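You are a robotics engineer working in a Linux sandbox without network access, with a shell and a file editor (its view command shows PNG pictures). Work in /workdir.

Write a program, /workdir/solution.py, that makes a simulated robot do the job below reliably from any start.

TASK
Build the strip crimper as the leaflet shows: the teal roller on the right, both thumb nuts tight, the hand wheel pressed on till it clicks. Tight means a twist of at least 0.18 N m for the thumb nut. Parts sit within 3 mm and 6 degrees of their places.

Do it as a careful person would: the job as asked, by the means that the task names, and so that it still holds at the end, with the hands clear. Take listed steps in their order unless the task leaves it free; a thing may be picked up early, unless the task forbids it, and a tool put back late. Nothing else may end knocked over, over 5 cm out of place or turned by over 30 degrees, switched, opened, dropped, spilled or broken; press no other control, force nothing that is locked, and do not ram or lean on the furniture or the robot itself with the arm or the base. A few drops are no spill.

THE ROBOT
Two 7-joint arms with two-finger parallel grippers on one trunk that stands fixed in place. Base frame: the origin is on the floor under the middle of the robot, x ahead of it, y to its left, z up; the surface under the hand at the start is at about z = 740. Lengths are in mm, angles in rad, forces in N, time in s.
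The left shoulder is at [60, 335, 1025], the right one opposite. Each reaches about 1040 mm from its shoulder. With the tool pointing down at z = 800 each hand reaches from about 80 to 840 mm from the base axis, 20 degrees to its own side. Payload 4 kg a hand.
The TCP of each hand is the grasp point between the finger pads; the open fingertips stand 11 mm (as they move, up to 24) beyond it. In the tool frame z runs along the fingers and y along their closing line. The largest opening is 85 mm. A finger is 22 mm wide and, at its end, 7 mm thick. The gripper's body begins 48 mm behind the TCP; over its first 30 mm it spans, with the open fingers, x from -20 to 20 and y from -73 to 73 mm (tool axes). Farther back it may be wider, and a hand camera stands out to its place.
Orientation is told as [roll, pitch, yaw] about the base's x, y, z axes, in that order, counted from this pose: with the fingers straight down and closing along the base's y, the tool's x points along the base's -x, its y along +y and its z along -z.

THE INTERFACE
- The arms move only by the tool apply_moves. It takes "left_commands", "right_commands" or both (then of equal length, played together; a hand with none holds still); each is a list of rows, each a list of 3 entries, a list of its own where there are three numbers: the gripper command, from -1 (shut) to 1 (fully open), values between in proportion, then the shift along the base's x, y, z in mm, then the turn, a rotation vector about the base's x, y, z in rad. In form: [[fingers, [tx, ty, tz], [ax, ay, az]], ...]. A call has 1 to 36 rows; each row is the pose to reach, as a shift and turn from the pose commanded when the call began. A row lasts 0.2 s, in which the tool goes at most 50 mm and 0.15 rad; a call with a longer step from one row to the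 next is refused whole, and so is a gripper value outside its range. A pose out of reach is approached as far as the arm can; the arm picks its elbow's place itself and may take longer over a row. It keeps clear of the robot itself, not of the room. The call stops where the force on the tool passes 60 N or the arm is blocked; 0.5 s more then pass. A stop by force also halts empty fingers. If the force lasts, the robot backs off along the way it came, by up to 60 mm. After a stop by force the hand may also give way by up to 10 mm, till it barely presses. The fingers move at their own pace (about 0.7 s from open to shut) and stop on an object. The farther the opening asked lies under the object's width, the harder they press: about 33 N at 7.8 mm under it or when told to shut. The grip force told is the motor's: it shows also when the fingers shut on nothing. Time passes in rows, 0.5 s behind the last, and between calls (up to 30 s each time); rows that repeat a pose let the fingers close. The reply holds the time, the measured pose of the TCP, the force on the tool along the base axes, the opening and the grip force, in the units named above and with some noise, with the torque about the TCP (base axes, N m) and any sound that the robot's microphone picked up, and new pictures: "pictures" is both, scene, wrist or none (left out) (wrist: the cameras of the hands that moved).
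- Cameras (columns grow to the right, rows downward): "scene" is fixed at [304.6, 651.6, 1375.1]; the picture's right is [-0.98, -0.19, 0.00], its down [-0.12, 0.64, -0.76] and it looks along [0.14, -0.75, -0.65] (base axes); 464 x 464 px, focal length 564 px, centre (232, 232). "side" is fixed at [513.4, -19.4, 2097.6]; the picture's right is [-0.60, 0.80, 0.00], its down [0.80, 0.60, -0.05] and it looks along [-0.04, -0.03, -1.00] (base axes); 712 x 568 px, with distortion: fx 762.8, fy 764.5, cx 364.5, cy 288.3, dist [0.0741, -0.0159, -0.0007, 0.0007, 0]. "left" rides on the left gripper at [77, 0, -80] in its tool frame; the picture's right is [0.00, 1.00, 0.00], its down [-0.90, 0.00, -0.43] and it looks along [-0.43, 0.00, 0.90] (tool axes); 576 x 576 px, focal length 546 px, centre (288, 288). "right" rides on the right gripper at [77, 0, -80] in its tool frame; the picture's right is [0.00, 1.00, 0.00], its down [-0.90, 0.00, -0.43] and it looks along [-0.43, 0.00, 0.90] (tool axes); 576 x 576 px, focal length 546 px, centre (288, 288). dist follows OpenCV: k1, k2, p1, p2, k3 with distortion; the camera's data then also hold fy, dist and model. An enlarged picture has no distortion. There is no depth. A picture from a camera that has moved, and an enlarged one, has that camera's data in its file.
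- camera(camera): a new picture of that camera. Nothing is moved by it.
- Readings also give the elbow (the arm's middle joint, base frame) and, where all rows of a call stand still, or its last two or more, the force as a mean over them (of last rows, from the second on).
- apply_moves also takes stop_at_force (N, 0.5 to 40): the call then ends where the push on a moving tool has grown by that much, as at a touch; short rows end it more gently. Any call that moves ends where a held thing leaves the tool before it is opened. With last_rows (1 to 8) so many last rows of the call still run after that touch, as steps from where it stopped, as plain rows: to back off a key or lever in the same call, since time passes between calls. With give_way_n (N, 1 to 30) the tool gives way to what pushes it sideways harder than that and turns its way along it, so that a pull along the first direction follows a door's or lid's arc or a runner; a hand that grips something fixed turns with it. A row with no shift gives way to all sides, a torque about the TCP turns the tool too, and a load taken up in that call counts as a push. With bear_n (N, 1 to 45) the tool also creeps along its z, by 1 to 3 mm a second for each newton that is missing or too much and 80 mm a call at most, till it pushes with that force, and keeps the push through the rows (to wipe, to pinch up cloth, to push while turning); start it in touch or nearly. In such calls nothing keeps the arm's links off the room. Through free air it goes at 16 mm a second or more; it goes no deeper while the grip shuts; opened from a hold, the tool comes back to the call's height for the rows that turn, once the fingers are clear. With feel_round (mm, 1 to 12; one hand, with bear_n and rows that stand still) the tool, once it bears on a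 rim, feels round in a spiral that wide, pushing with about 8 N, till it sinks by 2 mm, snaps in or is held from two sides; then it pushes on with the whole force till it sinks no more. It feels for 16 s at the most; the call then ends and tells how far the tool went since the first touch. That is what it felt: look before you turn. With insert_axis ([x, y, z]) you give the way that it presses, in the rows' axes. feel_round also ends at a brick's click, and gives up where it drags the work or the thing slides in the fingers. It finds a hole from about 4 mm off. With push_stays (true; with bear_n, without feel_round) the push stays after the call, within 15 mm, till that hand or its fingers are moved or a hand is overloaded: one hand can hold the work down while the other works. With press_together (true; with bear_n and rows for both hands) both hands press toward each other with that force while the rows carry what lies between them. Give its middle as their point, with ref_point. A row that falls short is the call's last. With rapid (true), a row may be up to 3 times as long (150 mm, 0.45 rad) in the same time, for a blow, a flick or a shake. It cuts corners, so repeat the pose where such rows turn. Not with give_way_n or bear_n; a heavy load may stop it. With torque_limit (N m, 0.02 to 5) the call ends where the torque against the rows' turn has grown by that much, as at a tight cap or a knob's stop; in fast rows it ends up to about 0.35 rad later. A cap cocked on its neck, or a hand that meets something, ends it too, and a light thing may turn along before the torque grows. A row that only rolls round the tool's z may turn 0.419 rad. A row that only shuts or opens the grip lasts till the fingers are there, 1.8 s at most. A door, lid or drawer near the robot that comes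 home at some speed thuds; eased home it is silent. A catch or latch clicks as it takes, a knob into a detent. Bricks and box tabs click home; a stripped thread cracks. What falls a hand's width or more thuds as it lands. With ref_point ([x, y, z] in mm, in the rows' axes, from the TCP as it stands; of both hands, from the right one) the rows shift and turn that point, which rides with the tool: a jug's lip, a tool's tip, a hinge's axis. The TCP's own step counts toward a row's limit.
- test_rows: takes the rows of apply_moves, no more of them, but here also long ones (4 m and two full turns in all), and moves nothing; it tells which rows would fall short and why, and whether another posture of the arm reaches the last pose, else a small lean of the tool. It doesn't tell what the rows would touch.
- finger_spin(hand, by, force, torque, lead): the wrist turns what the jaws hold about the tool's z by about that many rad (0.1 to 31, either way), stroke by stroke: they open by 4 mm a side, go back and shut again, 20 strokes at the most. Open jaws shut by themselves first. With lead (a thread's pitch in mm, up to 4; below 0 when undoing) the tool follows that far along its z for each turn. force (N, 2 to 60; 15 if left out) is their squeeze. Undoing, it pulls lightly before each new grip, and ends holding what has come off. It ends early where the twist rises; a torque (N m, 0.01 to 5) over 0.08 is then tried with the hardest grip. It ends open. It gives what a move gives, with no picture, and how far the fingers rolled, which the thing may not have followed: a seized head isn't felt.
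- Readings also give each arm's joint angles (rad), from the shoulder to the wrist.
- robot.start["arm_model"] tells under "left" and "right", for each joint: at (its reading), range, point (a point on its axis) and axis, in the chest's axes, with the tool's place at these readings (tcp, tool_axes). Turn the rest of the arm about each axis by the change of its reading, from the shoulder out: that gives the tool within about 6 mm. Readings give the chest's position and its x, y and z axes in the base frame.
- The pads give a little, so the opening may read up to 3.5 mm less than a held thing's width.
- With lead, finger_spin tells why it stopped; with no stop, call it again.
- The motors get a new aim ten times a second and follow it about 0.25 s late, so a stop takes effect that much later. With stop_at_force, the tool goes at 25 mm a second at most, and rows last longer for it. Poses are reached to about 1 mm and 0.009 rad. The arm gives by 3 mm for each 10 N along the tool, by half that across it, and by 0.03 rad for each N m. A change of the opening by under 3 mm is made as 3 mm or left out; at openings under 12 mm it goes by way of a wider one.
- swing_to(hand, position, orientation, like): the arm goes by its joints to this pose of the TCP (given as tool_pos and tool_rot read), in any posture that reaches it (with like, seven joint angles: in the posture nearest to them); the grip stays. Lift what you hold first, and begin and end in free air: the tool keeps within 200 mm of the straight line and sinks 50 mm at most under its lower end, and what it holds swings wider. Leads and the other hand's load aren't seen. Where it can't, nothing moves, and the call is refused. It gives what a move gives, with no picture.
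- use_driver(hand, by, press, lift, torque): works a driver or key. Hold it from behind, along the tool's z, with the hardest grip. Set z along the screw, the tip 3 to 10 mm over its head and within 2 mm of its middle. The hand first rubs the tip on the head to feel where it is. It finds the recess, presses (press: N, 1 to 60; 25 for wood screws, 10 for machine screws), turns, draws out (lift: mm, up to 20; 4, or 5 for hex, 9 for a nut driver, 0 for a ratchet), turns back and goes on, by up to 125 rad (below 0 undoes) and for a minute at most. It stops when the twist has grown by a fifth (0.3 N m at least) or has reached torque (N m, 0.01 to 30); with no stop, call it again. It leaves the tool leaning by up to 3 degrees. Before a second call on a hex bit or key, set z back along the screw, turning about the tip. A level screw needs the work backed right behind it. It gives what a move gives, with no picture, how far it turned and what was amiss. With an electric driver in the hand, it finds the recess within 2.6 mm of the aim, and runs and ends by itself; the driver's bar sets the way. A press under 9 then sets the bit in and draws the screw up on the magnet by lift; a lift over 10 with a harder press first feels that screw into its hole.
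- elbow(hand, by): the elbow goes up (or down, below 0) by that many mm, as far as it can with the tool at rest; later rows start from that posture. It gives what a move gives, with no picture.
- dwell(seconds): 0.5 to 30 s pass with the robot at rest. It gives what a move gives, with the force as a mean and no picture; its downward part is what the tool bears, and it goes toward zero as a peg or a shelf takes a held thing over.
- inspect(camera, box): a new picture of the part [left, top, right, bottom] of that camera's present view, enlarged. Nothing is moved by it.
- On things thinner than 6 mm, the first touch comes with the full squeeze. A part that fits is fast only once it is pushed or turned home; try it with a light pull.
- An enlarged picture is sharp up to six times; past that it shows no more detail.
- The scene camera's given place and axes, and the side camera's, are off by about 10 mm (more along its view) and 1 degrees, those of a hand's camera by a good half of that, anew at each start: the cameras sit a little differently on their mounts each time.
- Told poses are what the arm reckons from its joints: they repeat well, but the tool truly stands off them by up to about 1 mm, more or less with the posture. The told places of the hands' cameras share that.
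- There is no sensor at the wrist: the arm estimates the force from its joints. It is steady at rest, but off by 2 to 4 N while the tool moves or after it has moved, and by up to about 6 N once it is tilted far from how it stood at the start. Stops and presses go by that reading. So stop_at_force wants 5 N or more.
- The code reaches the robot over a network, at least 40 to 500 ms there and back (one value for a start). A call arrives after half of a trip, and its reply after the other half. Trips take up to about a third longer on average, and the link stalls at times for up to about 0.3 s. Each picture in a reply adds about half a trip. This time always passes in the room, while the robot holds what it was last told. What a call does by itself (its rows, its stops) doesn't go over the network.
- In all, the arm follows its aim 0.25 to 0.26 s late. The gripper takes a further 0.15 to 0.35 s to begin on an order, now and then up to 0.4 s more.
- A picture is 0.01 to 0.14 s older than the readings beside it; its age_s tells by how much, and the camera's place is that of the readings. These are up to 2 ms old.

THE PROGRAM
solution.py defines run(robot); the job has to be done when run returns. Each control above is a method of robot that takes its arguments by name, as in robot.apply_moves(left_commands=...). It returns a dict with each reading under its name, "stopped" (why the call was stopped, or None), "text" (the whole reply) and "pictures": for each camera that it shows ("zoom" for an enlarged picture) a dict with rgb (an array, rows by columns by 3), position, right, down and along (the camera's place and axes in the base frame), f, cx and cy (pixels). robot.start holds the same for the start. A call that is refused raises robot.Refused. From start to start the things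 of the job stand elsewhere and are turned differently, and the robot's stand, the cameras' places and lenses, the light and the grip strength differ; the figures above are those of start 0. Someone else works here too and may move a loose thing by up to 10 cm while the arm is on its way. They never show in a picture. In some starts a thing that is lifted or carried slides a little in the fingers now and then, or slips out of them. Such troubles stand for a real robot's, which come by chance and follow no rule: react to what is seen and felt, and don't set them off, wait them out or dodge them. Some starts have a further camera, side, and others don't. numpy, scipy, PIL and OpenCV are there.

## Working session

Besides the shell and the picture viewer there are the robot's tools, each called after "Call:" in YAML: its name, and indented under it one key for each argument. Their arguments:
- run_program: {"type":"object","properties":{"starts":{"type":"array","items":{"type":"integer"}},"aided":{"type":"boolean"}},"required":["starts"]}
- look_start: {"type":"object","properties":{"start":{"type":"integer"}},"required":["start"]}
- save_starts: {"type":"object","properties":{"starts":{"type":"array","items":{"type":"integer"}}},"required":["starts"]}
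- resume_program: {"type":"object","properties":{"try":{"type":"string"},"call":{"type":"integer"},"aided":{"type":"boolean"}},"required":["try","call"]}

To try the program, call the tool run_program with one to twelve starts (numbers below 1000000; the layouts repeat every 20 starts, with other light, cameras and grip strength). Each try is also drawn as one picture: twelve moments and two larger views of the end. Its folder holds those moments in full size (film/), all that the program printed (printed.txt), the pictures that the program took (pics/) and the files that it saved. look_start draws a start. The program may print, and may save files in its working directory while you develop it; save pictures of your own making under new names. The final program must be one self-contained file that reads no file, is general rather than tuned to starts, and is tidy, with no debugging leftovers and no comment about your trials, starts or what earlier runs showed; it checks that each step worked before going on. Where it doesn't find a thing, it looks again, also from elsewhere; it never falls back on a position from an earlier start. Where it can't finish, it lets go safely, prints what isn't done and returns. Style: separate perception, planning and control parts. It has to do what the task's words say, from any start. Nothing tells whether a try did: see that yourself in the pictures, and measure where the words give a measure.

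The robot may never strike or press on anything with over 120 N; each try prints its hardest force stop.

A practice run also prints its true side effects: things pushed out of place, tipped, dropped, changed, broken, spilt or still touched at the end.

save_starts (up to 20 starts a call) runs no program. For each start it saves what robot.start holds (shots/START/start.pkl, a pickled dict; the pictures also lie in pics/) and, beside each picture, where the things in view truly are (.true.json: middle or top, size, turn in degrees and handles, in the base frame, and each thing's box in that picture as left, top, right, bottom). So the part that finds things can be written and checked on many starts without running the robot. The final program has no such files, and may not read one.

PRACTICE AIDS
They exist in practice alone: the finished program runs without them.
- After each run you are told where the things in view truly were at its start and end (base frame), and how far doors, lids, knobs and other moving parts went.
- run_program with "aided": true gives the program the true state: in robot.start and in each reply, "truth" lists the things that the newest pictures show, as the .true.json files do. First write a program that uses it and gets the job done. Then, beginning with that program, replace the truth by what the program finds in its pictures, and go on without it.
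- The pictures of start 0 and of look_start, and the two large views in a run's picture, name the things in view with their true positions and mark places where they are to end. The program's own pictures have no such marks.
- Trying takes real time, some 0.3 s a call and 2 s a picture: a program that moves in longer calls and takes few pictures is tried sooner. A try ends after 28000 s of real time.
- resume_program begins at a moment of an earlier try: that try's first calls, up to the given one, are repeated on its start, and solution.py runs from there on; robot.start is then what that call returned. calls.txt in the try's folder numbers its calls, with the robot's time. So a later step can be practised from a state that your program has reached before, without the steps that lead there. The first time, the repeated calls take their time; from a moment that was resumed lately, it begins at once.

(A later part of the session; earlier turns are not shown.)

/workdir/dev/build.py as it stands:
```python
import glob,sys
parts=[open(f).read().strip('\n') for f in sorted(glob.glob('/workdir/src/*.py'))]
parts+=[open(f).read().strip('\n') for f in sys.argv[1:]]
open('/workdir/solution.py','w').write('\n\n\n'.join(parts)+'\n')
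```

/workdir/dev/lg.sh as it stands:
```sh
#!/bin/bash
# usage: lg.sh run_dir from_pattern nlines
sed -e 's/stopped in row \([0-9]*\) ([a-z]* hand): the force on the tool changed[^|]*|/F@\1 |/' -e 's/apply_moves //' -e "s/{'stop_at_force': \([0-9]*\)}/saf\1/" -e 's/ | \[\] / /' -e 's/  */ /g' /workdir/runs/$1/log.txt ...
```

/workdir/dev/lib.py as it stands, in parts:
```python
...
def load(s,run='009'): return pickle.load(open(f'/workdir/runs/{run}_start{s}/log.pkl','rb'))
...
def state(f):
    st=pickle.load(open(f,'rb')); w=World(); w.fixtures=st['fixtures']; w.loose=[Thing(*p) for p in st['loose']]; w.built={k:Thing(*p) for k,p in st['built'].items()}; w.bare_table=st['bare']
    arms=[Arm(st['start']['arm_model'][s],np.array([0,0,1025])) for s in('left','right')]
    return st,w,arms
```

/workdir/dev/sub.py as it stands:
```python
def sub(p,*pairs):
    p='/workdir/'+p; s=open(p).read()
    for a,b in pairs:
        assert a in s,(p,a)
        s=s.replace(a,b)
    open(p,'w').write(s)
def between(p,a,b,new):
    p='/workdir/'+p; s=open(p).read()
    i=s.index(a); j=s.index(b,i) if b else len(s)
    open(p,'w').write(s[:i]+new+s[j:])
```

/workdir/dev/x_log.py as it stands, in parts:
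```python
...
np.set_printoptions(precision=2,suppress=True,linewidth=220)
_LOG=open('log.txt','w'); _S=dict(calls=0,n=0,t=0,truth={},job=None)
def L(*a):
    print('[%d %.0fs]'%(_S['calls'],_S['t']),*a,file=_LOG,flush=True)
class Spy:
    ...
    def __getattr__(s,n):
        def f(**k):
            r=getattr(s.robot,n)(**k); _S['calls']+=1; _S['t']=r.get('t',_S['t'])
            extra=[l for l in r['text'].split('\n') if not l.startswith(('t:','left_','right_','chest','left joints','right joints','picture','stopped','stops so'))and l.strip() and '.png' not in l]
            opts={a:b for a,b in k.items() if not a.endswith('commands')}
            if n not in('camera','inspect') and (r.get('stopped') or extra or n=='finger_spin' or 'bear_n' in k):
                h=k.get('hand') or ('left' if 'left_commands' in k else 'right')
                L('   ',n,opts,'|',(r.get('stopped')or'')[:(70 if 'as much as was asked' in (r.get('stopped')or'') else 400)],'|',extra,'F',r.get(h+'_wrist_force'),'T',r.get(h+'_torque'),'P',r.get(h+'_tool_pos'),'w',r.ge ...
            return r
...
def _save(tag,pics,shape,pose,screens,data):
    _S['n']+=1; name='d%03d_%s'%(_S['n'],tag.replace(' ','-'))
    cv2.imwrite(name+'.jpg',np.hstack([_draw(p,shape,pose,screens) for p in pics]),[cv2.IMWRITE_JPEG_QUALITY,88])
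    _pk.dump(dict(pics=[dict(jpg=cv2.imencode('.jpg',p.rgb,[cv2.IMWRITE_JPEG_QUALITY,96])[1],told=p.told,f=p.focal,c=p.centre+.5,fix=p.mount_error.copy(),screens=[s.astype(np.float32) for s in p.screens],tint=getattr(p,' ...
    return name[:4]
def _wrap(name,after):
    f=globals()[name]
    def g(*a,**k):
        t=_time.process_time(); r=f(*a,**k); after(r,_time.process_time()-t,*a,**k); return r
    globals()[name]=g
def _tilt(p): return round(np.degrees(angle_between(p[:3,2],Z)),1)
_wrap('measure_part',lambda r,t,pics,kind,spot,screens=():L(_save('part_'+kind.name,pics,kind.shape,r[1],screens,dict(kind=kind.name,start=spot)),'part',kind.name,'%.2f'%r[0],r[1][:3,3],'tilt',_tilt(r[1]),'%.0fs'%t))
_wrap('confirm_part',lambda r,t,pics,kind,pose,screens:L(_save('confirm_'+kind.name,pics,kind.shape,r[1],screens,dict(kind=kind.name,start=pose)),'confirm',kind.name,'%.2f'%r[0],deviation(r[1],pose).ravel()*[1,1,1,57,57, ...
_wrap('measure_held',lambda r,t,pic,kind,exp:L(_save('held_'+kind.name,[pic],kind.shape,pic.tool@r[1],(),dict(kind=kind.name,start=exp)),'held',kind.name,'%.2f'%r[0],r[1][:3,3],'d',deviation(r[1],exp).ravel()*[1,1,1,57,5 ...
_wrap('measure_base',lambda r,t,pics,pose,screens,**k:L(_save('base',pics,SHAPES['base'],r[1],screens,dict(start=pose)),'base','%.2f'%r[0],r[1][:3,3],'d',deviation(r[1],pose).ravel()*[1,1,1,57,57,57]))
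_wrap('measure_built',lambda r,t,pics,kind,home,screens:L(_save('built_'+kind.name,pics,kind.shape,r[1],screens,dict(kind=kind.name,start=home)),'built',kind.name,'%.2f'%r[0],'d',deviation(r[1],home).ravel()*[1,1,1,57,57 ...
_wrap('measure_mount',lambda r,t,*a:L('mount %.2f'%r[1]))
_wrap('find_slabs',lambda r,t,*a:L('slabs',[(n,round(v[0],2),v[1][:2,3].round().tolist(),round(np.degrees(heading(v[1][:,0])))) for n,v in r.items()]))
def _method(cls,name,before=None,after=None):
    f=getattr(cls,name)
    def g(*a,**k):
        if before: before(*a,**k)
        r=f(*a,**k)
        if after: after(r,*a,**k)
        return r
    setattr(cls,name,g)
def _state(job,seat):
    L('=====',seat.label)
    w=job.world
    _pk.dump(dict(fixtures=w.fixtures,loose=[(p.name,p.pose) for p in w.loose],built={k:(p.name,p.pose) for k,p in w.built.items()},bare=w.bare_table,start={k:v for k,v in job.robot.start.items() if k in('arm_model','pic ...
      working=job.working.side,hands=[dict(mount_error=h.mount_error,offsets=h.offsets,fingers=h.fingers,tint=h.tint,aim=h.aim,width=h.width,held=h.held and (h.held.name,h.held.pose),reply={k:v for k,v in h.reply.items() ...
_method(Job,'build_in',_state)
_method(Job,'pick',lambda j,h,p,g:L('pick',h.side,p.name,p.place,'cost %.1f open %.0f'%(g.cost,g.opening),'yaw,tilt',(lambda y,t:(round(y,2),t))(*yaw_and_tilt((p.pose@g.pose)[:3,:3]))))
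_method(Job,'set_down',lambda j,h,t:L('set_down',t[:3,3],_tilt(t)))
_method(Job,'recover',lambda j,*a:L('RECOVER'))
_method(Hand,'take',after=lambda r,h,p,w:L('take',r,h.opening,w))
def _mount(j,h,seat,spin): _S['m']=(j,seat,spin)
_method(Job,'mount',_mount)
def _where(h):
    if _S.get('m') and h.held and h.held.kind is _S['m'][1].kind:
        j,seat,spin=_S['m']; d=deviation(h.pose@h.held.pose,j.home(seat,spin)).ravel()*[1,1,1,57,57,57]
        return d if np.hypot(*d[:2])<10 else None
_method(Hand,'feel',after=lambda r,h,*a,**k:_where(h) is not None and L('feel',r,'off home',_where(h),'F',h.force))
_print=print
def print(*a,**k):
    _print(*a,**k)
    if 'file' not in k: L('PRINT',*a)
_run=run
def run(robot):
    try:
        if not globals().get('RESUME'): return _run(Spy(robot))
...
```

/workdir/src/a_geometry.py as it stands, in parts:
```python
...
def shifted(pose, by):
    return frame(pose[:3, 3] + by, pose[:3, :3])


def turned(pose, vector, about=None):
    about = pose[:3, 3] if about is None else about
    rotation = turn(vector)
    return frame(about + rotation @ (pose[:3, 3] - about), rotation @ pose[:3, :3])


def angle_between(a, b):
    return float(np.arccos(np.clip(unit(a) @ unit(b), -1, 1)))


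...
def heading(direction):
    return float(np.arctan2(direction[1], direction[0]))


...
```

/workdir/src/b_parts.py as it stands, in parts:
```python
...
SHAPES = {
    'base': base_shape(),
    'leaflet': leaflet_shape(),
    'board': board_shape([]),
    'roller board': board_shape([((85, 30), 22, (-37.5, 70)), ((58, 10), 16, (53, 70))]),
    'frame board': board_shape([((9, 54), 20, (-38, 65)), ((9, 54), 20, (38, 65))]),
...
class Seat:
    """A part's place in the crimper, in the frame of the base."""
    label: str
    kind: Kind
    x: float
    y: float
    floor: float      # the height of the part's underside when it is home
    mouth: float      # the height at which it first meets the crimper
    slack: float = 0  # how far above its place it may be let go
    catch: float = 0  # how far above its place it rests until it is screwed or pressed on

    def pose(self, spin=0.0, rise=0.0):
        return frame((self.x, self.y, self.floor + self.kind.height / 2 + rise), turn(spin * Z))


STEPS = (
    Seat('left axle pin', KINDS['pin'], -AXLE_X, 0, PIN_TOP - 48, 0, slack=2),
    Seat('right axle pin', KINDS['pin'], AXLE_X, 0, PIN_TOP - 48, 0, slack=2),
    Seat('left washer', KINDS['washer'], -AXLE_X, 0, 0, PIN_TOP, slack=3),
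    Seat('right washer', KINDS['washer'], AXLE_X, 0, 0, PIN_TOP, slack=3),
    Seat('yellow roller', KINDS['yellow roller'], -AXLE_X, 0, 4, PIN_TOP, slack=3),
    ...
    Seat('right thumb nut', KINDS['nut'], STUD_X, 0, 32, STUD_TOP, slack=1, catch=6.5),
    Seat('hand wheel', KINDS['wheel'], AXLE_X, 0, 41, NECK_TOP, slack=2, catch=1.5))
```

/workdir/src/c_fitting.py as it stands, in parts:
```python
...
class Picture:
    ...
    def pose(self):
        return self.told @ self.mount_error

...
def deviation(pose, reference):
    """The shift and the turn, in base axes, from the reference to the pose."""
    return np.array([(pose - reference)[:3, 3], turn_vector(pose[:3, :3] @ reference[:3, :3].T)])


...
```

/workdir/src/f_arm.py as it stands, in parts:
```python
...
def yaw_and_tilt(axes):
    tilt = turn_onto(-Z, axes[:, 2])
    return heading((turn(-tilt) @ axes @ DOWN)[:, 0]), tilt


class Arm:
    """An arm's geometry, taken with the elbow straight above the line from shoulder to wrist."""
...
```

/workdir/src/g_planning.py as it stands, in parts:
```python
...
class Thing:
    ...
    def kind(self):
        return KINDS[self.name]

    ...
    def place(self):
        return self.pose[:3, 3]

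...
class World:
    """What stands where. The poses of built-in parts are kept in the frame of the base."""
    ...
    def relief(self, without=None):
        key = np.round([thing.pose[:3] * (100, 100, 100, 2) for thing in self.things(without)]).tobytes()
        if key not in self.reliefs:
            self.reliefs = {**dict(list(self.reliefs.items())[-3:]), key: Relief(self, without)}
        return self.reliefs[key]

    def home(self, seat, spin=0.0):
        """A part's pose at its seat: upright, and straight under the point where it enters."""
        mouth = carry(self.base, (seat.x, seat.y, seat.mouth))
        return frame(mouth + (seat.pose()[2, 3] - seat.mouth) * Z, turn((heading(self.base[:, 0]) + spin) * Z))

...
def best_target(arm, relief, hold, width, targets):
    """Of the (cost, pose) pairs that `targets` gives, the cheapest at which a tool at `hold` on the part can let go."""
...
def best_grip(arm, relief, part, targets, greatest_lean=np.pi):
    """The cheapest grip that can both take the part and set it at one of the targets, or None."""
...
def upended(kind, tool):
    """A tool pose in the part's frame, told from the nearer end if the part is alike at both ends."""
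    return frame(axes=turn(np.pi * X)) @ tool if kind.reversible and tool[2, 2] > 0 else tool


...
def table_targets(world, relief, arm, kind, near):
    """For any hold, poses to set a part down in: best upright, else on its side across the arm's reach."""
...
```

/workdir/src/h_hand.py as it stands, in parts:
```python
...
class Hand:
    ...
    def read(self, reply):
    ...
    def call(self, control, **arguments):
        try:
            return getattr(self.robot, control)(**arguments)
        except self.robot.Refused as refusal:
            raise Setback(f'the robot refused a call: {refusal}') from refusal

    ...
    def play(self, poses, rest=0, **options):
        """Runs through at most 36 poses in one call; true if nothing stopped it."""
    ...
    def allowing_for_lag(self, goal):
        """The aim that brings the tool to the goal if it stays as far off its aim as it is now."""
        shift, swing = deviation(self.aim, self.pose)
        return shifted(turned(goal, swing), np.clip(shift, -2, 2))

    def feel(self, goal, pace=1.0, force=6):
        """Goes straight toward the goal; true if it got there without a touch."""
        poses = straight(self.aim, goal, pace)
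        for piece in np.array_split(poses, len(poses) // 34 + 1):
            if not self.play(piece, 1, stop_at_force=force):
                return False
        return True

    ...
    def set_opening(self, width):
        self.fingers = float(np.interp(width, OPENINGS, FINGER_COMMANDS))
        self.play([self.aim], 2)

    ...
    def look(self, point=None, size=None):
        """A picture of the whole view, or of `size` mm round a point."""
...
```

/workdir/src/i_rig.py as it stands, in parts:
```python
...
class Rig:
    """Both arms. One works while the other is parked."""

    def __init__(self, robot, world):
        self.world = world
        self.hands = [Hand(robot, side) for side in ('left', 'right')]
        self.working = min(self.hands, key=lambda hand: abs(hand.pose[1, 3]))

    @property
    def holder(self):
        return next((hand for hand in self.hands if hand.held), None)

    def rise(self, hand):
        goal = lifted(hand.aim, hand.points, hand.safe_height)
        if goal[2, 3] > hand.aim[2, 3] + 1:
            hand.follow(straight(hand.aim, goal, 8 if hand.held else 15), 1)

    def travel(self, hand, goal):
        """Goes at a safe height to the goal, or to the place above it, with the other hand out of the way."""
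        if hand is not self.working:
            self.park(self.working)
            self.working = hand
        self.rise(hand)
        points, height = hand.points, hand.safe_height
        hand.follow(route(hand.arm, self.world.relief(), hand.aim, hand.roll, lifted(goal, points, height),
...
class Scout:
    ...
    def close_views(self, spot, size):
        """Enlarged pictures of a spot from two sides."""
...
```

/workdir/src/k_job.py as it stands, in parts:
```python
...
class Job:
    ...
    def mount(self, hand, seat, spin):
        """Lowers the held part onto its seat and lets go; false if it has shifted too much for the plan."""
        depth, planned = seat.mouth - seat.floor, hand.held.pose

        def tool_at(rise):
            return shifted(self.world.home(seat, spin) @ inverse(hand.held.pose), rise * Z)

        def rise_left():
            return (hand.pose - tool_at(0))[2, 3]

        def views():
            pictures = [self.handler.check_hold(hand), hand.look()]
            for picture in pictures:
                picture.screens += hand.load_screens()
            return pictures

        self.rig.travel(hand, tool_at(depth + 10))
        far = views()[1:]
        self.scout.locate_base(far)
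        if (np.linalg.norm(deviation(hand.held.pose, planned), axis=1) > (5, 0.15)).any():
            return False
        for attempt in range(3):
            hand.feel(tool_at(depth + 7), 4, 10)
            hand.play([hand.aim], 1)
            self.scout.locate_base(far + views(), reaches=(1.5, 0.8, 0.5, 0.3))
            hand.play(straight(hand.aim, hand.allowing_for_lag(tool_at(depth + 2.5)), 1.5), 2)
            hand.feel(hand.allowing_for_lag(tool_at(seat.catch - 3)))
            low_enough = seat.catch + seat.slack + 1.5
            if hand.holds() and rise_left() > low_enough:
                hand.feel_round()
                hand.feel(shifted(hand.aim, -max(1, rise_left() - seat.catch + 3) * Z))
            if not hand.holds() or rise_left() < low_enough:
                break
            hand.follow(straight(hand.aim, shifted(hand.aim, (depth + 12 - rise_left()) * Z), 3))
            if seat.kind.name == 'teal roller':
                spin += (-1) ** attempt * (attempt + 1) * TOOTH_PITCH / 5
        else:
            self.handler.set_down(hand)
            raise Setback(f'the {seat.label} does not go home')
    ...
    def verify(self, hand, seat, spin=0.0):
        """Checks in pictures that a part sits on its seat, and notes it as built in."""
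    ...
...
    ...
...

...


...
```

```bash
        world.built.pop(seat.label, None)
        self.rig.rise(hand)
        hand.set_opening(max(hand.opening, 60))
        home = world.home(seat, spin)
        spot, size = home[:3, 3], max(100, view_size(kind))
        pictures = [hand.look(spot, size)]
        for second_look in (False, True):
            if second_look:
                pictures = self.scout.close_views(spot, size)
                self.scout.locate_base([self.rig.working.look()])
                home = world.home(seat, spin)
            share, pose = measure_built(pictures, kind, home, world.screens(spot, 40), {0, 4, seat.catch})
            if share > SURE and self.note_built(seat, pose):
                return
        if not self.scout.examine(kind, spot) or not self.adopt(seat):
            raise Lost(f'the {seat.label} is not on its seat')

    def note_built(self, seat, pose):
        """Notes a part in that pose as built in, if it is on the seat."""
        kind, local = seat.kind, inverse(self.world.base) @ pose
        if kind.reversible and local[2, 2] < 0:
            local = local @ frame(axes=turn(np.pi * X))
        offset, spin = (local - seat.pose())[:3, 3], heading(local[:, 0])
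        highest = 10 if seat.catch else 2
        if (np.hypot(*offset[:2]) > 2.2 or not -2.5 < offset[2] < highest or angle_between(local[:3, 2], Z) > 0.09
                or kind.period >= np.pi and abs(wrap(spin, kind.period)) > 0.09):
            return False
        self.world.built[seat.label] = Thing(kind.name, seat.pose(spin, offset[2] if seat.catch else 0))
        return True

    def adopt(self, seat):
        """Counts a loose part as built in if it already sits on the seat."""
        for part in self.world.loose:
            if part.kind is seat.kind and self.note_built(seat, part.pose):
                self.world.loose.remove(part)
                return True
        return False

    # ------------------------------------------------------------- making a part fast

    def rise_of(self, seat):
        return (self.world.built[seat.label].pose - seat.pose())[2, 3]

    def stand_over(self, seat, height, opening):
        """Brings a hand over a seated part; gives it, and its pose with the fingertips at that height of the part."""
        def spot():
            return carry(self.world.home(seat), (0, 0, self.rise_of(seat) + height + fingertip(opening)))

        relief = self.world.relief()
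        plans = [(*best_station(hand.arm, relief, spot() + 12 * Z, hand.aim, opening), hand) for hand in self.rig.hands]
        _, tool, hand = min(plans, key=lambda plan: plan[0] + 2 * (plan[2] is not self.rig.working))
        self.rig.travel(hand, shifted(tool, 15 * Z))
        self.scout.locate_base([hand.look()])
        hand.set_opening(opening)
        return hand, hand.allowing_for_lag(frame(spot(), tool[:3, :3]))

    def screw_on(self, seat):
        hand, goal = self.stand_over(seat, -1, 36)
        if not hand.feel(goal, 2):
            raise Setback(f'the fingers met something beside the {seat.label}')
        tight = any(hand.spin(31, NUT_TORQUE) for _ in range(6))
        if tight and (goal - hand.pose)[2, 3] < self.rise_of(seat) - 3:
            hand.spin(-5, NUT_TORQUE + 0.1)
            tight = False
        hand.set_opening(36)
        self.verify(hand, seat)
        if not tight or self.rise_of(seat) > 2:
            raise Setback(f'the {seat.label} is not screwed tight')

    def press_on(self, seat):
        for hand in self.rig.hands:
            hand.clicked = False
        hand, goal = self.stand_over(seat, seat.kind.height / 2, 0)
        hand.feel(shifted(goal, 3 * Z), 2)
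        for force in PRESS_FORCES:
            if not hand.clicked:
                hand.feel(shifted(goal, -(self.rise_of(seat) + 16) * Z), 0.9, force)
                hand.follow(straight(hand.aim, shifted(goal, 5 * Z), 3))
        self.verify(hand, seat)
        if self.rise_of(seat) > (2.5 if hand.clicked else 0.5):
            raise Setback(f'the {seat.label} has not clicked home')

    # ------------------------------------------------------------- the whole

    def persist(self, label, action):
        """Repeats an action until it works, looking round again after anything was lost."""
        for attempt in range(ATTEMPTS):
            try:
                if attempt:
                    self.get_clear()
                return action()
            except Setback as setback:
                print(f'{label}: {setback}')
                self.stale |= isinstance(setback, Lost) or attempt % 2 == 1
        raise Setback(f'giving up on the {label}')

    def get_clear(self):
        hand = self.rig.working
        hand.play([hand.aim], 3)
        if not hand.holds():
            hand.set_opening(min(85, max(hand.opening + 5, 14)))
        self.rig.rise(hand)

    def do_step(self, seat):
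        if self.stale or self.scout.missing(seat.kind.name):
            self.scout.survey()
            self.stale = False
        if seat.label not in self.world.built:
            self.bring(seat)
        if seat.kind.name == 'nut':
            self.screw_on(seat)
        elif seat.kind.name == 'wheel':
            self.press_on(seat)

    def build(self):
        while self.to_do:
            self.persist(self.to_do[0].label, lambda: self.do_step(self.to_do[0]))
            self.to_do.pop(0)

    def finish(self):
        """Sets down what is still held and takes the hands clear."""
        if self.rig.holder:
            self.handler.set_down(self.rig.holder)
        self.rig.park(self.rig.working)


def run(robot):
    job = Job(robot)
    for stage in (lambda: job.persist('cameras', job.scout.calibrate) or job.build(),
                  lambda: job.persist('way out', job.finish)):
        try:
            stage()
        except Setback as setback:
            print(setback)
    print('Not done: ' + ', '.join(seat.label for seat in job.to_do) if job.to_do else 'The crimper is built.')
E
rm src/i_job.py; python - <<'E'
import sys; sys.path.insert(0,'/workdir/dev')
from sub import *
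sub('src/a_geometry.py',("from dataclasses","from contextlib import contextmanager\nfrom dataclasses"))
sub('src/h_hand.py',('''    """A step did not work out; the job looks again and goes on from there."""
''','''    """A step did not work out and has to be tried again."""


class Lost(Setback):
    """Something is not where it was thought to be, so the table has to be looked over."""


@contextmanager
def shunning(arm, tool):
    """After a setback, later plans prefer tool poses other than this one."""
    try:
        yield
    except Setback:
        arm.failed_poses.append(tool)
        raise
'''))
sub('src/g_planning.py',("    def relief(self, without=None):",'''    def near(self, name, spot, distance):
        """Whether a part of that name is known within that distance of the spot."""
        return any(part.name == name and np.linalg.norm((part.place - spot)[:2]) < distance for part in self.parts())

    def relief(self, without=None):'''))
E
```

```text
(no output)
```

```bash
cd /workdir && python - <<'E'
import sys; sys.path.insert(0,'/workdir/dev')
from sub import *
sub('src/k_job.py',("np.hypot(*offset[:2]) > 2.2","np.hypot(*offset[:2]) > 3.5"),
("pictures = self.scout.close_views(spot, size)\n","pictures = self.scout.close_views(spot, size) or pictures\n"),
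("""        for hand in self.rig.hands:
            hand.clicked = False
        hand, goal = self.stand_over(seat, seat""","        hand, goal = self.stand_over(seat, seat"),
("            if not hand.clicked:\n","            if not self.rig.clicked:\n"),("2.5 if hand.clicked else","2.5 if self.rig.clicked else"),
("        self.rig.travel(hand, tool_at(depth + 10))\n","        self.rig.forget_clicks()\n        self.rig.travel(hand, tool_at(depth + 10))\n"))
sub('src/i_rig.py',("    def rise(self, hand):","""    @property
    def clicked(self):
        return any(hand.clicked for hand in self.hands)

    def forget_clicks(self):
        for hand in self.hands:
            hand.clicked = False

    def rise(self, hand):"""))
between('dev/x_log.py',"def _tilt(p)",None,'''def _tilt(p): return round(np.degrees(angle_between(p[:3,2],Z)),1)
_NAMES={'axle pin':'pin','thick washer':'washer','short fluted roller':"yellow roller",'necked fluted roller':"teal roller",'slotted strip guide':'guide','spacer':'spacer','top plate':'plate','thumb nut':'nut','hand wheel':'wheel','crimper base':'base'}
def _err(name,pose):
    T=[t for t in _S['truth'] if _NAMES.get(t['name'])==name]
    if not T: return ''
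    t=min(T,key=lambda t:np.linalg.norm(pose[:3,3]-t['centre']))
    return 'ERR %s truetilt %s'%((pose[:3,3]-t['centre']).round(1),t.get('tilt'))
_D=[1,1,1,57,57,57]
def _dev(a,b): return (deviation(a,b).ravel()*_D).round(1)
_wrap('measure_part',lambda r,t,pics,kind,spot,screens,rel:L(_save('part_'+kind.name,pics,kind.shape,r[1],screens,dict(kind=kind.name,start=spot)),'part',kind.name,'%.2f'%r[0],r[1][:3,3].round(1),'tilt',_tilt(r[1]),_err(kind.name,r[1])))
_wrap('confirm_part',lambda r,t,pics,kind,pose,screens:L(_save('confirm_'+kind.name,pics,kind.shape,r[1],screens,dict(kind=kind.name,start=pose)),'confirm',kind.name,'%.2f'%r[0],_dev(r[1],pose),_err(kind.name,r[1])))
_wrap('measure_held',lambda r,t,pic,kind,exp,sw:L(_save('held_'+kind.name,[pic],kind.shape,pic.tool@r[1],(),dict(kind=kind.name,start=exp)),'held',kind.name,'%.2f'%r[0],r[1][:3,3].round(1),'d',_dev(r[1],exp),_err(kind.name,pic.tool@r[1]),'SLID' if (np.linalg.norm(deviation(r[1],exp),axis=1)>(1.5,.03)).any() else ''))
_wrap('measure_base',lambda r,t,pics,pose,screens,**k:L(_save('base',pics,SHAPES['base'],r[1],screens,dict(start=pose)),'base','%.2f'%r[0],r[1][:3,3].round(1),'d',_dev(r[1],pose)))
_wrap('measure_built',lambda r,t,pics,kind,home,screens,rises:L(_save('built_'+kind.name,pics,kind.shape,r[1],screens,dict(kind=kind.name,start=home)),'built',kind.name,'%.2f'%r[0],'d',_dev(r[1],home),_err(kind.name,r[1])))
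_wrap('measure_mount',lambda r,t,p,o:L('mount %.2f'%r[1],o))
_wrap('sightings',lambda r,t,p,k,kn:L('sightings',k.name,[s[:2].round().astype(int).tolist() for s in r[:7]]))
def _method(cls,name,before=None,after=None):
    f=getattr(cls,name)
    def g(*a,**k):
        if before: before(*a,**k)
        r=f(*a,**k)
        if after: after(r,*a,**k)
        return r
    setattr(cls,name,g)
def _world(w): return dict(fixtures=dict(w.fixtures),loose=[(p.name,p.pose) for p in w.loose],built={k:(p.name,p.pose) for k,p in w.built.items()},bare=w.bare_table)
def _state(job,seat):
    L('=====',seat.label); _S['job']=job; rig=job.rig
    _pk.dump(dict(**_world(job.world),start={k:v for k,v in rig.hands[0].robot.start.items() if k in('arm_model','pictures')},to_do=len(job.to_do),stale=job.stale,surveys=job.scout.surveys,
      working=rig.working.side,hands=[dict(mount_error=h.mount_error,offsets=h.offsets,fingers=h.fingers,tint=h.tint,aim=h.aim,width=h.width,held=h.held and (h.held.name,h.held.pose),reply={k:v for k,v in h.reply.items() if k not in('pictures','truth')}) for h in rig.hands]),open('state_%d.pkl'%_S['calls'],'wb'))
def _survey(sc,pics):
    _S['n']+=1; L('SURVEY s%03d'%_S['n'])
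    _pk.dump(dict(**_world(sc.world),screens=[],pics=[dict(jpg=cv2.imencode('.jpg',p.rgb,[cv2.IMWRITE_JPEG_QUALITY,97])[1],told=p.told,f=p.focal,c=p.centre+.5,fix=p.mount_error.copy(),screens=[s.astype(np.float32) for s in p.screens],tint=p.tint) for p in pics]),open('s%03d.pkl'%_S['n'],'wb'))
_method(Scout,'map_table',_survey,lambda r,sc,p:L('fixtures',[(n,v[:2,3].round().tolist(),round(np.degrees(heading(v[:,0])))) for n,v in sc.world.fixtures.items()]))
_method(Job,'do_step',_state)
_method(Handler,'pick',lambda j,h,p,g:L('pick',h.side,p.name,p.place.round(),'cost %.1f open %.0f'%(g.cost,g.opening),'yaw,tilt',(lambda y,t:(round(y,2),t.round(2)))(*yaw_and_tilt((p.pose@g.pose)[:3,:3]))))
_method(Handler,'set_down',lambda j,h:L('SET_DOWN'))
_method(Handler,'target_for',after=lambda r,j,h,t:L('target',None if r is None else (r[:3,3].round(),_tilt(r))))
_method(Hand,'take',after=lambda r,h,p,w:L('take',r,h.opening,w))
def _mount(j,h,seat,spin): _S['m']=(j,seat,spin)
_method(Job,'mount',_mount)
def _where(h):
    if _S.get('m') and h.held and h.held.kind is _S['m'][1].kind:
        j,seat,spin=_S['m']; d=_dev(h.pose@h.held.pose,j.world.home(seat,spin))
        return d if np.hypot(*d[:2])<10 else None
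_method(Hand,'feel',after=lambda r,h,*a,**k:_where(h) is not None and L('feel',r,'off home',_where(h)))
_print=print
def print(*a,**k):
    if 'file' in k or a[0].startswith(('Not done','The crimper','Traceback')) or 'File "' in a[0]: _print(*a,**k)
    if 'file' not in k: L('PRINT',*a)
_run=run
def run(robot):
    try:
        if not globals().get('RESUME'): return _run(Spy(robot))
        st=_pk.load(open(RESUME,'rb')); spy=Spy(robot); _S['calls']=int(RESUME.split('_')[-1][:-4])
        spy.start={**st['hands'][0]['reply'],**st['hands'][1]['reply'],**st['start']}
        job=Job(spy); w=job.world; w.fixtures=st['fixtures']; w.loose=[Thing(*p) for p in st['loose']]; w.built={k:Thing(*p) for k,p in st['built'].items()}; w.bare_table=st['bare']
        job.to_do=list(STEPS[-st.get('to_do',14-len(w.built)):]); job.stale=st.get('stale',False); job.scout.surveys=st.get('surveys',1); _S['job']=job
        for h,d in zip(job.rig.hands,st['hands']):
            h.__dict__.update(d); h.held=d['held'] and Thing(*d['held']); h.read(d['reply'])
            if h.side==st['working']: job.rig.working=h
        resumed(job)
    except Exception:
        print(_tb.format_exc()[-900:])
def resumed(job):
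    try: job.build()
    except Setback as s: print(s.args[0])
    job.finish(); print('Not done %d'%len(job.to_do))
''')
sub('dev/x_log.py',("_S['t']=r.get('t',_S['t'])\n","_S['t']=r.get('t',_S['t']); _S['truth']=r.get('truth') or _S['truth']\n"),("'stops so')","'stops so','truth')"),("truth={}","truth=[]"))
sub('dev/lib.py',("    st=pickle.load(open(f,'rb')); w=World()","    st=pickle.load(open(f,'rb')); w=World()"),("    arms=[Arm(st['start']['arm_model'][s],np.array([0,0,1025])) for s in('left','right')]","    arms=[Arm(st['start']['arm_model'][s],np.array([0,0,1025])) for s in('left','right')] if 'start' in st else None"))
E
cat > dev/x_wheel.py <<'E'
RESUME='/workdir/runs/011_start3/state_546.pkl'
def resumed(job):
    job.build()
    for seat in STEPS[-3:-1]:
        hand,goal=job.stand_over(seat,-1,36)
        hand.feel(goal,2); hand.set_opening(0)
        hand.read(hand.call('dwell',seconds=1)); L('nut grip',hand.opening,hand.reply[hand.side+'_torque'],hand.reply[hand.side+'_finger_force'])
        p0=hand.pose
        for k in range(16):
            hand.play([turned(hand.aim,-0.012*Z)],3)
            t=hand.reply[hand.side+'_torque']
            L('turn',k,round(deviation(hand.pose,p0)[1,2],4),t)
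            if abs(t[2])>0.45: break
        hand.set_opening(38); job.verify(hand,seat)
    job.finish()
E
python dev/build.py dev/x_log.py dev/x_wheel.py && python -c "import solution"; rm -f log.txt
cat > dev/t14.py <<'E'
from lib import *
import time
# planner on a logged state
st,w,arms=state('/workdir/runs/011_start8/state_341.pkl')
for part in w.loose:
    if part.name!='spacer': continue
    rel=w.relief(part)
    for arm in arms:
        t=time.time(); T=table_targets(w,rel,arm,part.kind,part.place); g=best_grip(arm,rel,part,T)
        if g:
            c,p=best_target(arm,rel,upended(part.kind,g.pose),g.width,T); print(part.place,g.cost,yaw_and_tilt((part.pose@g.pose)[:3,:3]),p[:3,3],p[:3,2],time.time()-t)
            w.loose.remove(part); part=Thing('spacer',p); w.loose.append(part); rel=w.relief(part)
            T=table_targets(w,rel,arm,part.kind,part.place); g=best_grip(arm,rel,part,T)
            c,p=best_target(arm,rel,upended(part.kind,g.pose),g.width,T); print(part.place,g.cost,yaw_and_tilt((part.pose@g.pose)[:3,:3]),p[:3,3],p[:3,2],time.time()-t)
    break
E
cd dev; python t14.py
```

```text
[ 577.292 -361.656  747.029] 20.984302352566104 (-3.117917631457497, array([-0.   ,  0.001,  0.   ])) [ 510. -420.  748.] [0.185 0.983 0.   ] 0.4804563522338867
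[ 510. -420.  748.] 10.160480927404082 (1.3851408243912693, array([-0.767,  0.144,  0.   ])) [ 431.019 -339.621  760.875] [0. 0. 1.] 2.2559547424316406
```

Call:
resume_program:
  try: "011_start3"
  call: 546
  aided: true

```text
start 3: the program ran to its end; ended at 1526 s after 95 calls; force stops 0; side effects: none; picture: runs/013_start3/film.png
truly, at the start (base frame, mm): crimper base middle [486.0, -63.0, 775.0], turned -94.0 degrees; axle pin middle [502.0, 247.0, 772.0], turned -100.0 degrees; thick washer middle [485.0, 155.0, 758.0], turned -100.0 degrees; spacer middle [323.0, -326.0, 748.0], turned -82.0 degrees; slotted strip guide middle [362.0, 262.0, 767.0], turned -100.0 degrees; axle pin middle [494.0, 203.0, 772.0], turned -100.0 degrees; thick washer middle [479.0, 117.0, 758.0], turned -100.0 degrees; spacer middle [445.0, -303.0, 761.0], turned -83.0 degrees; slotted strip guide middle [597.0, 278.0, 759.0], turned 46.0 degrees; short fluted roller middle [403.0, 275.0, 759.0], turned 171.0 degrees; necked fluted roller middle [408.0, 112.0, 771.0], turned 20.0 degrees; top plate middle [517.0, -310.0, 762.0], turned -83.0 degrees; thumb nut middle [296.0, -153.0, 746.0], turned 172.0 degrees; thumb nut middle [290.0, -369.0, 746.0], turned -170.0 degrees; hand wheel middle [414.0, -381.0, 759.0], turned -83.0 degrees; board of rollers middle [422.0, 200.0, 751.0], turned -100.0 degrees
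truly, at the end (base frame, mm): crimper base middle [486.0, -63.0, 775.0], turned -94.0 degrees; spacer middle [482.0, -121.0, 777.0], turned 137.0 degrees; slotted strip guide middle [450.0, -61.0, 768.0], turned 86.0 degrees; axle pin middle [487.0, -46.0, 773.0], turned -134.0 degrees; slotted strip guide middle [522.0, -66.0, 768.0], turned 86.0 degrees; short fluted roller middle [487.0, -46.0, 779.0], turned 111.0 degrees; necked fluted roller middle [485.0, -81.0, 791.0], turned 52.0 degrees; top plate middle [485.0, -64.0, 793.0], turned -94.0 degrees; thumb nut middle [490.0, -5.0, 802.0], turned 168.0 degrees; thumb nut middle [482.0, -121.0, 802.0], turned -118.0 degrees; hand wheel middle [485.0, -81.0, 816.0], turned -44.0 degrees; board of frame parts middle [452.0, -318.0, 750.0], turned -83.0 degrees; board of rollers middle [422.0, 200.0, 751.0], turned -100.0 degrees
```

```bash
cd /workdir && dev/lg.sh 013_start3 '=====' 80 200
```

```text
[546 0s] ===== hand wheel
[546 0s] pick right wheel [ 415. -381. 758.] cost 1.5 open 52 yaw,tilt (3.09, array([ 0., -0., 0.]))
[554 1360s] d001 confirm wheel 0.81 [ 0.3 -0.6 0.1 -0. -0. 0.1] ERR [ 1.3 -0.1 -0.7] truetilt 0
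[556 1364s] d002 confirm wheel 0.66 [-0.1 0.1 0.2 -0. 0.1 -0. ] ERR [ 1.2 -0. -0.5] truetilt 0
[558 1369s] take True 38.8 39.4
[560 1372s] d003 held wheel 0.72 [-0.3 -0. 19.2] d [-0.4 -0. -0.7 -0. 0. 0.1] ERR [ 0.5 -0.3 -0.5] truetilt 1 
[560 1372s] target (array([485., -80., 819.]), np.float64(0.3))
[563 1377s] d004 held wheel 0.73 [-0.1 -0. 19.1] d [ 0.2 -0. -0.2 -0. 0.1 0.1] ERR [ 0.8 -0.1 -0.4] truetilt 1 
[564 1377s] d005 base 0.84 [487.3 -63.7 763.4] d [ 0.7 -1.1 -0.2 -0.1 -0. 0. ]
[565 1380s] feel True off home [-0.9 0.7 17.4 0.2 -0.4 -0.7]
[567 1381s] d006 held wheel 0.75 [ 0. -0. 19.] d [ 0.1 0. -0.1 -0.1 0.1 0. ] ERR [ 1.2 -0. -0. ] truetilt 1 
[568 1381s] d007 base 0.80 [487.2 -63.6 763.3] d [-0. 0.1 -0.1 -0.2 -0. 0. ]
[570 1386s] saf6 | F@8 F [2.5, 0.2, 1.0] T [-0.01, 0.6, -0.03] P [484.9, -81.0, 841.6] w 38.8
[570 1386s] feel False off home [-0.3 -0.1 7.5 -0.2 0.1 0.1]
[571 1404s] {'bear_n': 10, 'feel_round': 2.5, 'insert_axis': [0, 0, -1]} | | ['the right tool went since the first touch: [-0.2, -0.4, 0.0]'] F [0.7, 2.0, 6.9] T [-0.15, 0.37, 0.02] P [485.3, -81.0, 8
[572 1405s] feel True off home [ 0.2 -0.5 0.9 0.2 -0.2 -0. ]
[577 1412s] d008 built wheel 0.81 d [ 0.5 -0.6 1.8 0.2 -0.3 0.3] ERR [ 1.5 -0.4 0.1] truetilt 0
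[579 1415s] d009 base 0.77 [487.5 -63.6 763. ] d [ 0.2 -0. -0.3 -0. -0.1 0.1]
[582 1427s] saf30 | F@25 | ['heard: snap'] F [-1.1, -0.4, 6.2] T [-0.16, 0.3, 0.05] P [485.4, -80.3, 850.9] w 0.0
[586 1432s] d010 built wheel 0.82 d [ 0.1 -0.1 1.2 0.1 -0.4 0.3] ERR [1.2 0.1 0.2] truetilt 0
[588 1435s] d011 base 0.75 [487.4 -64.1 762.6] d [-0.1 -0.5 -0.4 -0. 0.1 0.1]
[592 1446s] nut grip 24.8 [0.14, 0.66, 0.17] 29.8
[593 1448s] turn 0 -0.009 [0.21, 0.64, 0.09]
[594 1450s] turn 1 -0.019 [0.17, 0.51, 0.24]
[595 1451s] turn 2 -0.028 [0.11, 0.46, 0.27]
[596 1452s] turn 3 -0.042 [0.22, 0.55, 0.19]
[597 1454s] turn 4 -0.056 [0.11, 0.52, 0.31]
[598 1456s] turn 5 -0.063 [0.22, 0.52, 0.31]
[599 1457s] turn 6 -0.077 [0.06, 0.54, 0.35]
[600 1458s] turn 7 -0.089 [0.16, 0.38, 0.39]
[601 1460s] turn 8 -0.102 [0.03, 0.42, 0.38]
[602 1462s] turn 9 -0.114 [0.1, 0.44, 0.28]
[603 1463s] turn 10 -0.126 [0.0, 0.34, 0.36]
[604 1465s] turn 11 -0.136 [0.25, 0.38, 0.3]
[605 1466s] turn 12 -0.148 [0.14, 0.34, 0.32]
[606 1468s] turn 13 -0.161 [0.06, 0.44, 0.29]
[607 1469s] turn 14 -0.171 [0.12, 0.48, 0.29]
[608 1471s] turn 15 -0.184 [0.05, 0.46, 0.34]
[612 1476s] d012 built nut 0.74 d [ 0. 0.2 1.7 -0.2 -0. -1.2] ERR [ 1.1 -1. 0.7] truetilt 0
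[615 1480s] d013 base 0.73 [487.3 -63.6 763.2] d [-0.1 0.5 0.6 0.1 -0. -0.1]
[619 1492s] nut grip 26.0 [-0.06, 0.5, 0.12] 29.5
[620 1493s] turn 0 -0.007 [-0.14, 0.56, 0.2]
[621 1495s] turn 1 -0.021 [-0.08, 0.44, 0.21]
[622 1496s] turn 2 -0.031 [-0.01, 0.58, 0.19]
[623 1498s] turn 3 -0.045 [-0.01, 0.6, 0.2]
[624 1500s] turn 4 -0.058 [0.03, 0.63, 0.16]
[625 1501s] turn 5 -0.072 [0.01, 0.45, 0.18]
[626 1502s] turn 6 -0.082 [0.12, 0.5, 0.05]
[627 1504s] turn 7 -0.091 [0.06, 0.47, 0.14]
[628 1506s] turn 8 -0.105 [0.16, 0.47, 0.1]
[629 1507s] turn 9 -0.12 [0.06, 0.32, 0.11]
[630 1508s] turn 10 -0.13 [-0.05, 0.4, 0.16]
[631 1510s] turn 11 -0.141 [-0.01, 0.37, 0.04]
[632 1512s] turn 12 -0.159 [0.03, 0.33, 0.04]
[633 1513s] turn 13 -0.171 [0.02, 0.41, 0.09]
[634 1514s] turn 14 -0.181 [-0.02, 0.49, 0.04]
[635 1516s] turn 15 -0.192 [0.03, 0.36, 0.09]
[639 1521s] d014 built nut 0.80 d [-0.1 0. 1. 0.2 -0.3 0.3] ERR [ 1.2 -0.5 0.7] truetilt 0
```

```bash
cd /workdir && grep -n "=====" runs/011_start3/log.txt | tail -4; python - <<'E'
import sys; sys.path.insert(0,'/workdir/dev')
from sub import *
sub('src/b_parts.py',("until it is screwed or pressed on\n","until it is screwed or pressed on\n    push: float = 6   # the force with which it is put on\n"),("slack=2, catch=1.5))","slack=2, catch=1.5, push=15))"))
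sub('src/k_job.py',("            hand.feel(hand.allowing_for_lag(tool_at(seat.catch - 3)))\n            low_enough = seat.catch + seat.slack + 1.5\n","            hand.feel(hand.allowing_for_lag(tool_at(deepest)), force=seat.push)\n"),
("hand.feel(shifted(hand.aim, -max(1, rise_left() - seat.catch + 3) * Z))","hand.feel(shifted(hand.aim, min(-1, deepest - rise_left()) * Z), force=seat.push)"),
("        depth, planned = seat.mouth - seat.floor, hand.held.pose\n","        depth, planned = seat.mouth - seat.floor, hand.held.pose\n        low_enough, deepest = seat.catch + seat.slack + 1.5, seat.catch - seat.push / 2\n"))
E
cat > dev/x_wheel.py <<'E'
RESUME='/workdir/runs/011_start3/state_490.pkl'
NUT_TORQUE=0.15
def resumed(job):
    job.to_do=job.to_do[:1]
    job.build()
    seat=STEPS[-2]
    def rep(tag):
        job.rig.working.look()
        L(tag,[t for t in _S['truth'] if t['name'] in('thumb nut','crimper base')])
    rep('first')
    hand,goal=job.stand_over(seat,-1,36); hand.feel(goal,2)
    for tq in(.2,.25,.3,.3,.35,.4,.45,.5,.6,.8,1.2):
        hand.spin(2,tq); hand.look()
        L('TQ',tq,[(t['name'],t['yaw'],t['centre']) for t in _S['truth'] if t['name'] in('thumb nut','crimper base')])
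    job.verify(hand,seat)
    job.to_do=[STEPS[-1]]; job.build()
    job.finish()
E
python dev/build.py dev/x_log.py dev/x_wheel.py
```

```text
180:[437 782s] ===== top plate
197:[461 825s] ===== left thumb nut
214:[490 1056s] ===== right thumb nut
240:[546 1342s] ===== hand wheel
```

Call:
resume_program:
  try: "011_start3"
  call: 490
  aided: true

```text
start 3: the program ran to its end; ended at 1614 s after 111 calls; force stops 0; side effects: none; picture: runs/014_start3/film.png
truly, at the start (base frame, mm): crimper base middle [486.0, -63.0, 775.0], turned -94.0 degrees; axle pin middle [502.0, 247.0, 772.0], turned -100.0 degrees; thick washer middle [485.0, 155.0, 758.0], turned -100.0 degrees; spacer middle [323.0, -326.0, 748.0], turned -82.0 degrees; slotted strip guide middle [362.0, 262.0, 767.0], turned -100.0 degrees; axle pin middle [494.0, 203.0, 772.0], turned -100.0 degrees; thick washer middle [479.0, 117.0, 758.0], turned -100.0 degrees; spacer middle [445.0, -303.0, 761.0], turned -83.0 degrees; slotted strip guide middle [597.0, 278.0, 759.0], turned 46.0 degrees; short fluted roller middle [403.0, 275.0, 759.0], turned 171.0 degrees; necked fluted roller middle [408.0, 112.0, 771.0], turned 20.0 degrees; top plate middle [517.0, -310.0, 762.0], turned -83.0 degrees; thumb nut middle [296.0, -153.0, 746.0], turned 172.0 degrees; thumb nut middle [290.0, -369.0, 746.0], turned -170.0 degrees; hand wheel middle [414.0, -381.0, 759.0], turned -83.0 degrees; board of rollers middle [422.0, 200.0, 751.0], turned -100.0 degrees
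truly, at the end (base frame, mm): crimper base middle [485.0, -64.0, 775.0], turned -94.0 degrees; axle pin middle [483.0, -81.0, 773.0], turned -151.0 degrees; thick washer middle [483.0, -81.0, 766.0], turned -78.0 degrees; spacer middle [481.0, -121.0, 777.0], turned 136.0 degrees; slotted strip guide middle [449.0, -61.0, 768.0], turned 86.0 degrees; axle pin middle [486.0, -47.0, 773.0], turned -135.0 degrees; thick washer middle [486.0, -47.0, 766.0], turned -59.0 degrees; spacer middle [489.0, -6.0, 777.0], turned -27.0 degrees; slotted strip guide middle [521.0, -66.0, 768.0], turned 86.0 degrees; short fluted roller middle [487.0, -47.0, 779.0], turned 118.0 degrees; necked fluted roller middle [483.0, -81.0, 791.0], turned 33.0 degrees; top plate middle [484.0, -64.0, 793.0], turned -94.0 degrees; thumb nut middle [489.0, -6.0, 802.0], turned 172.0 degrees; thumb nut middle [481.0, -122.0, 802.0], turned -148.0 degrees; hand wheel middle [483.0, -81.0, 816.0], turned -44.0 degrees; board of frame parts middle [452.0, -318.0, 750.0], turned -83.0 degrees
```

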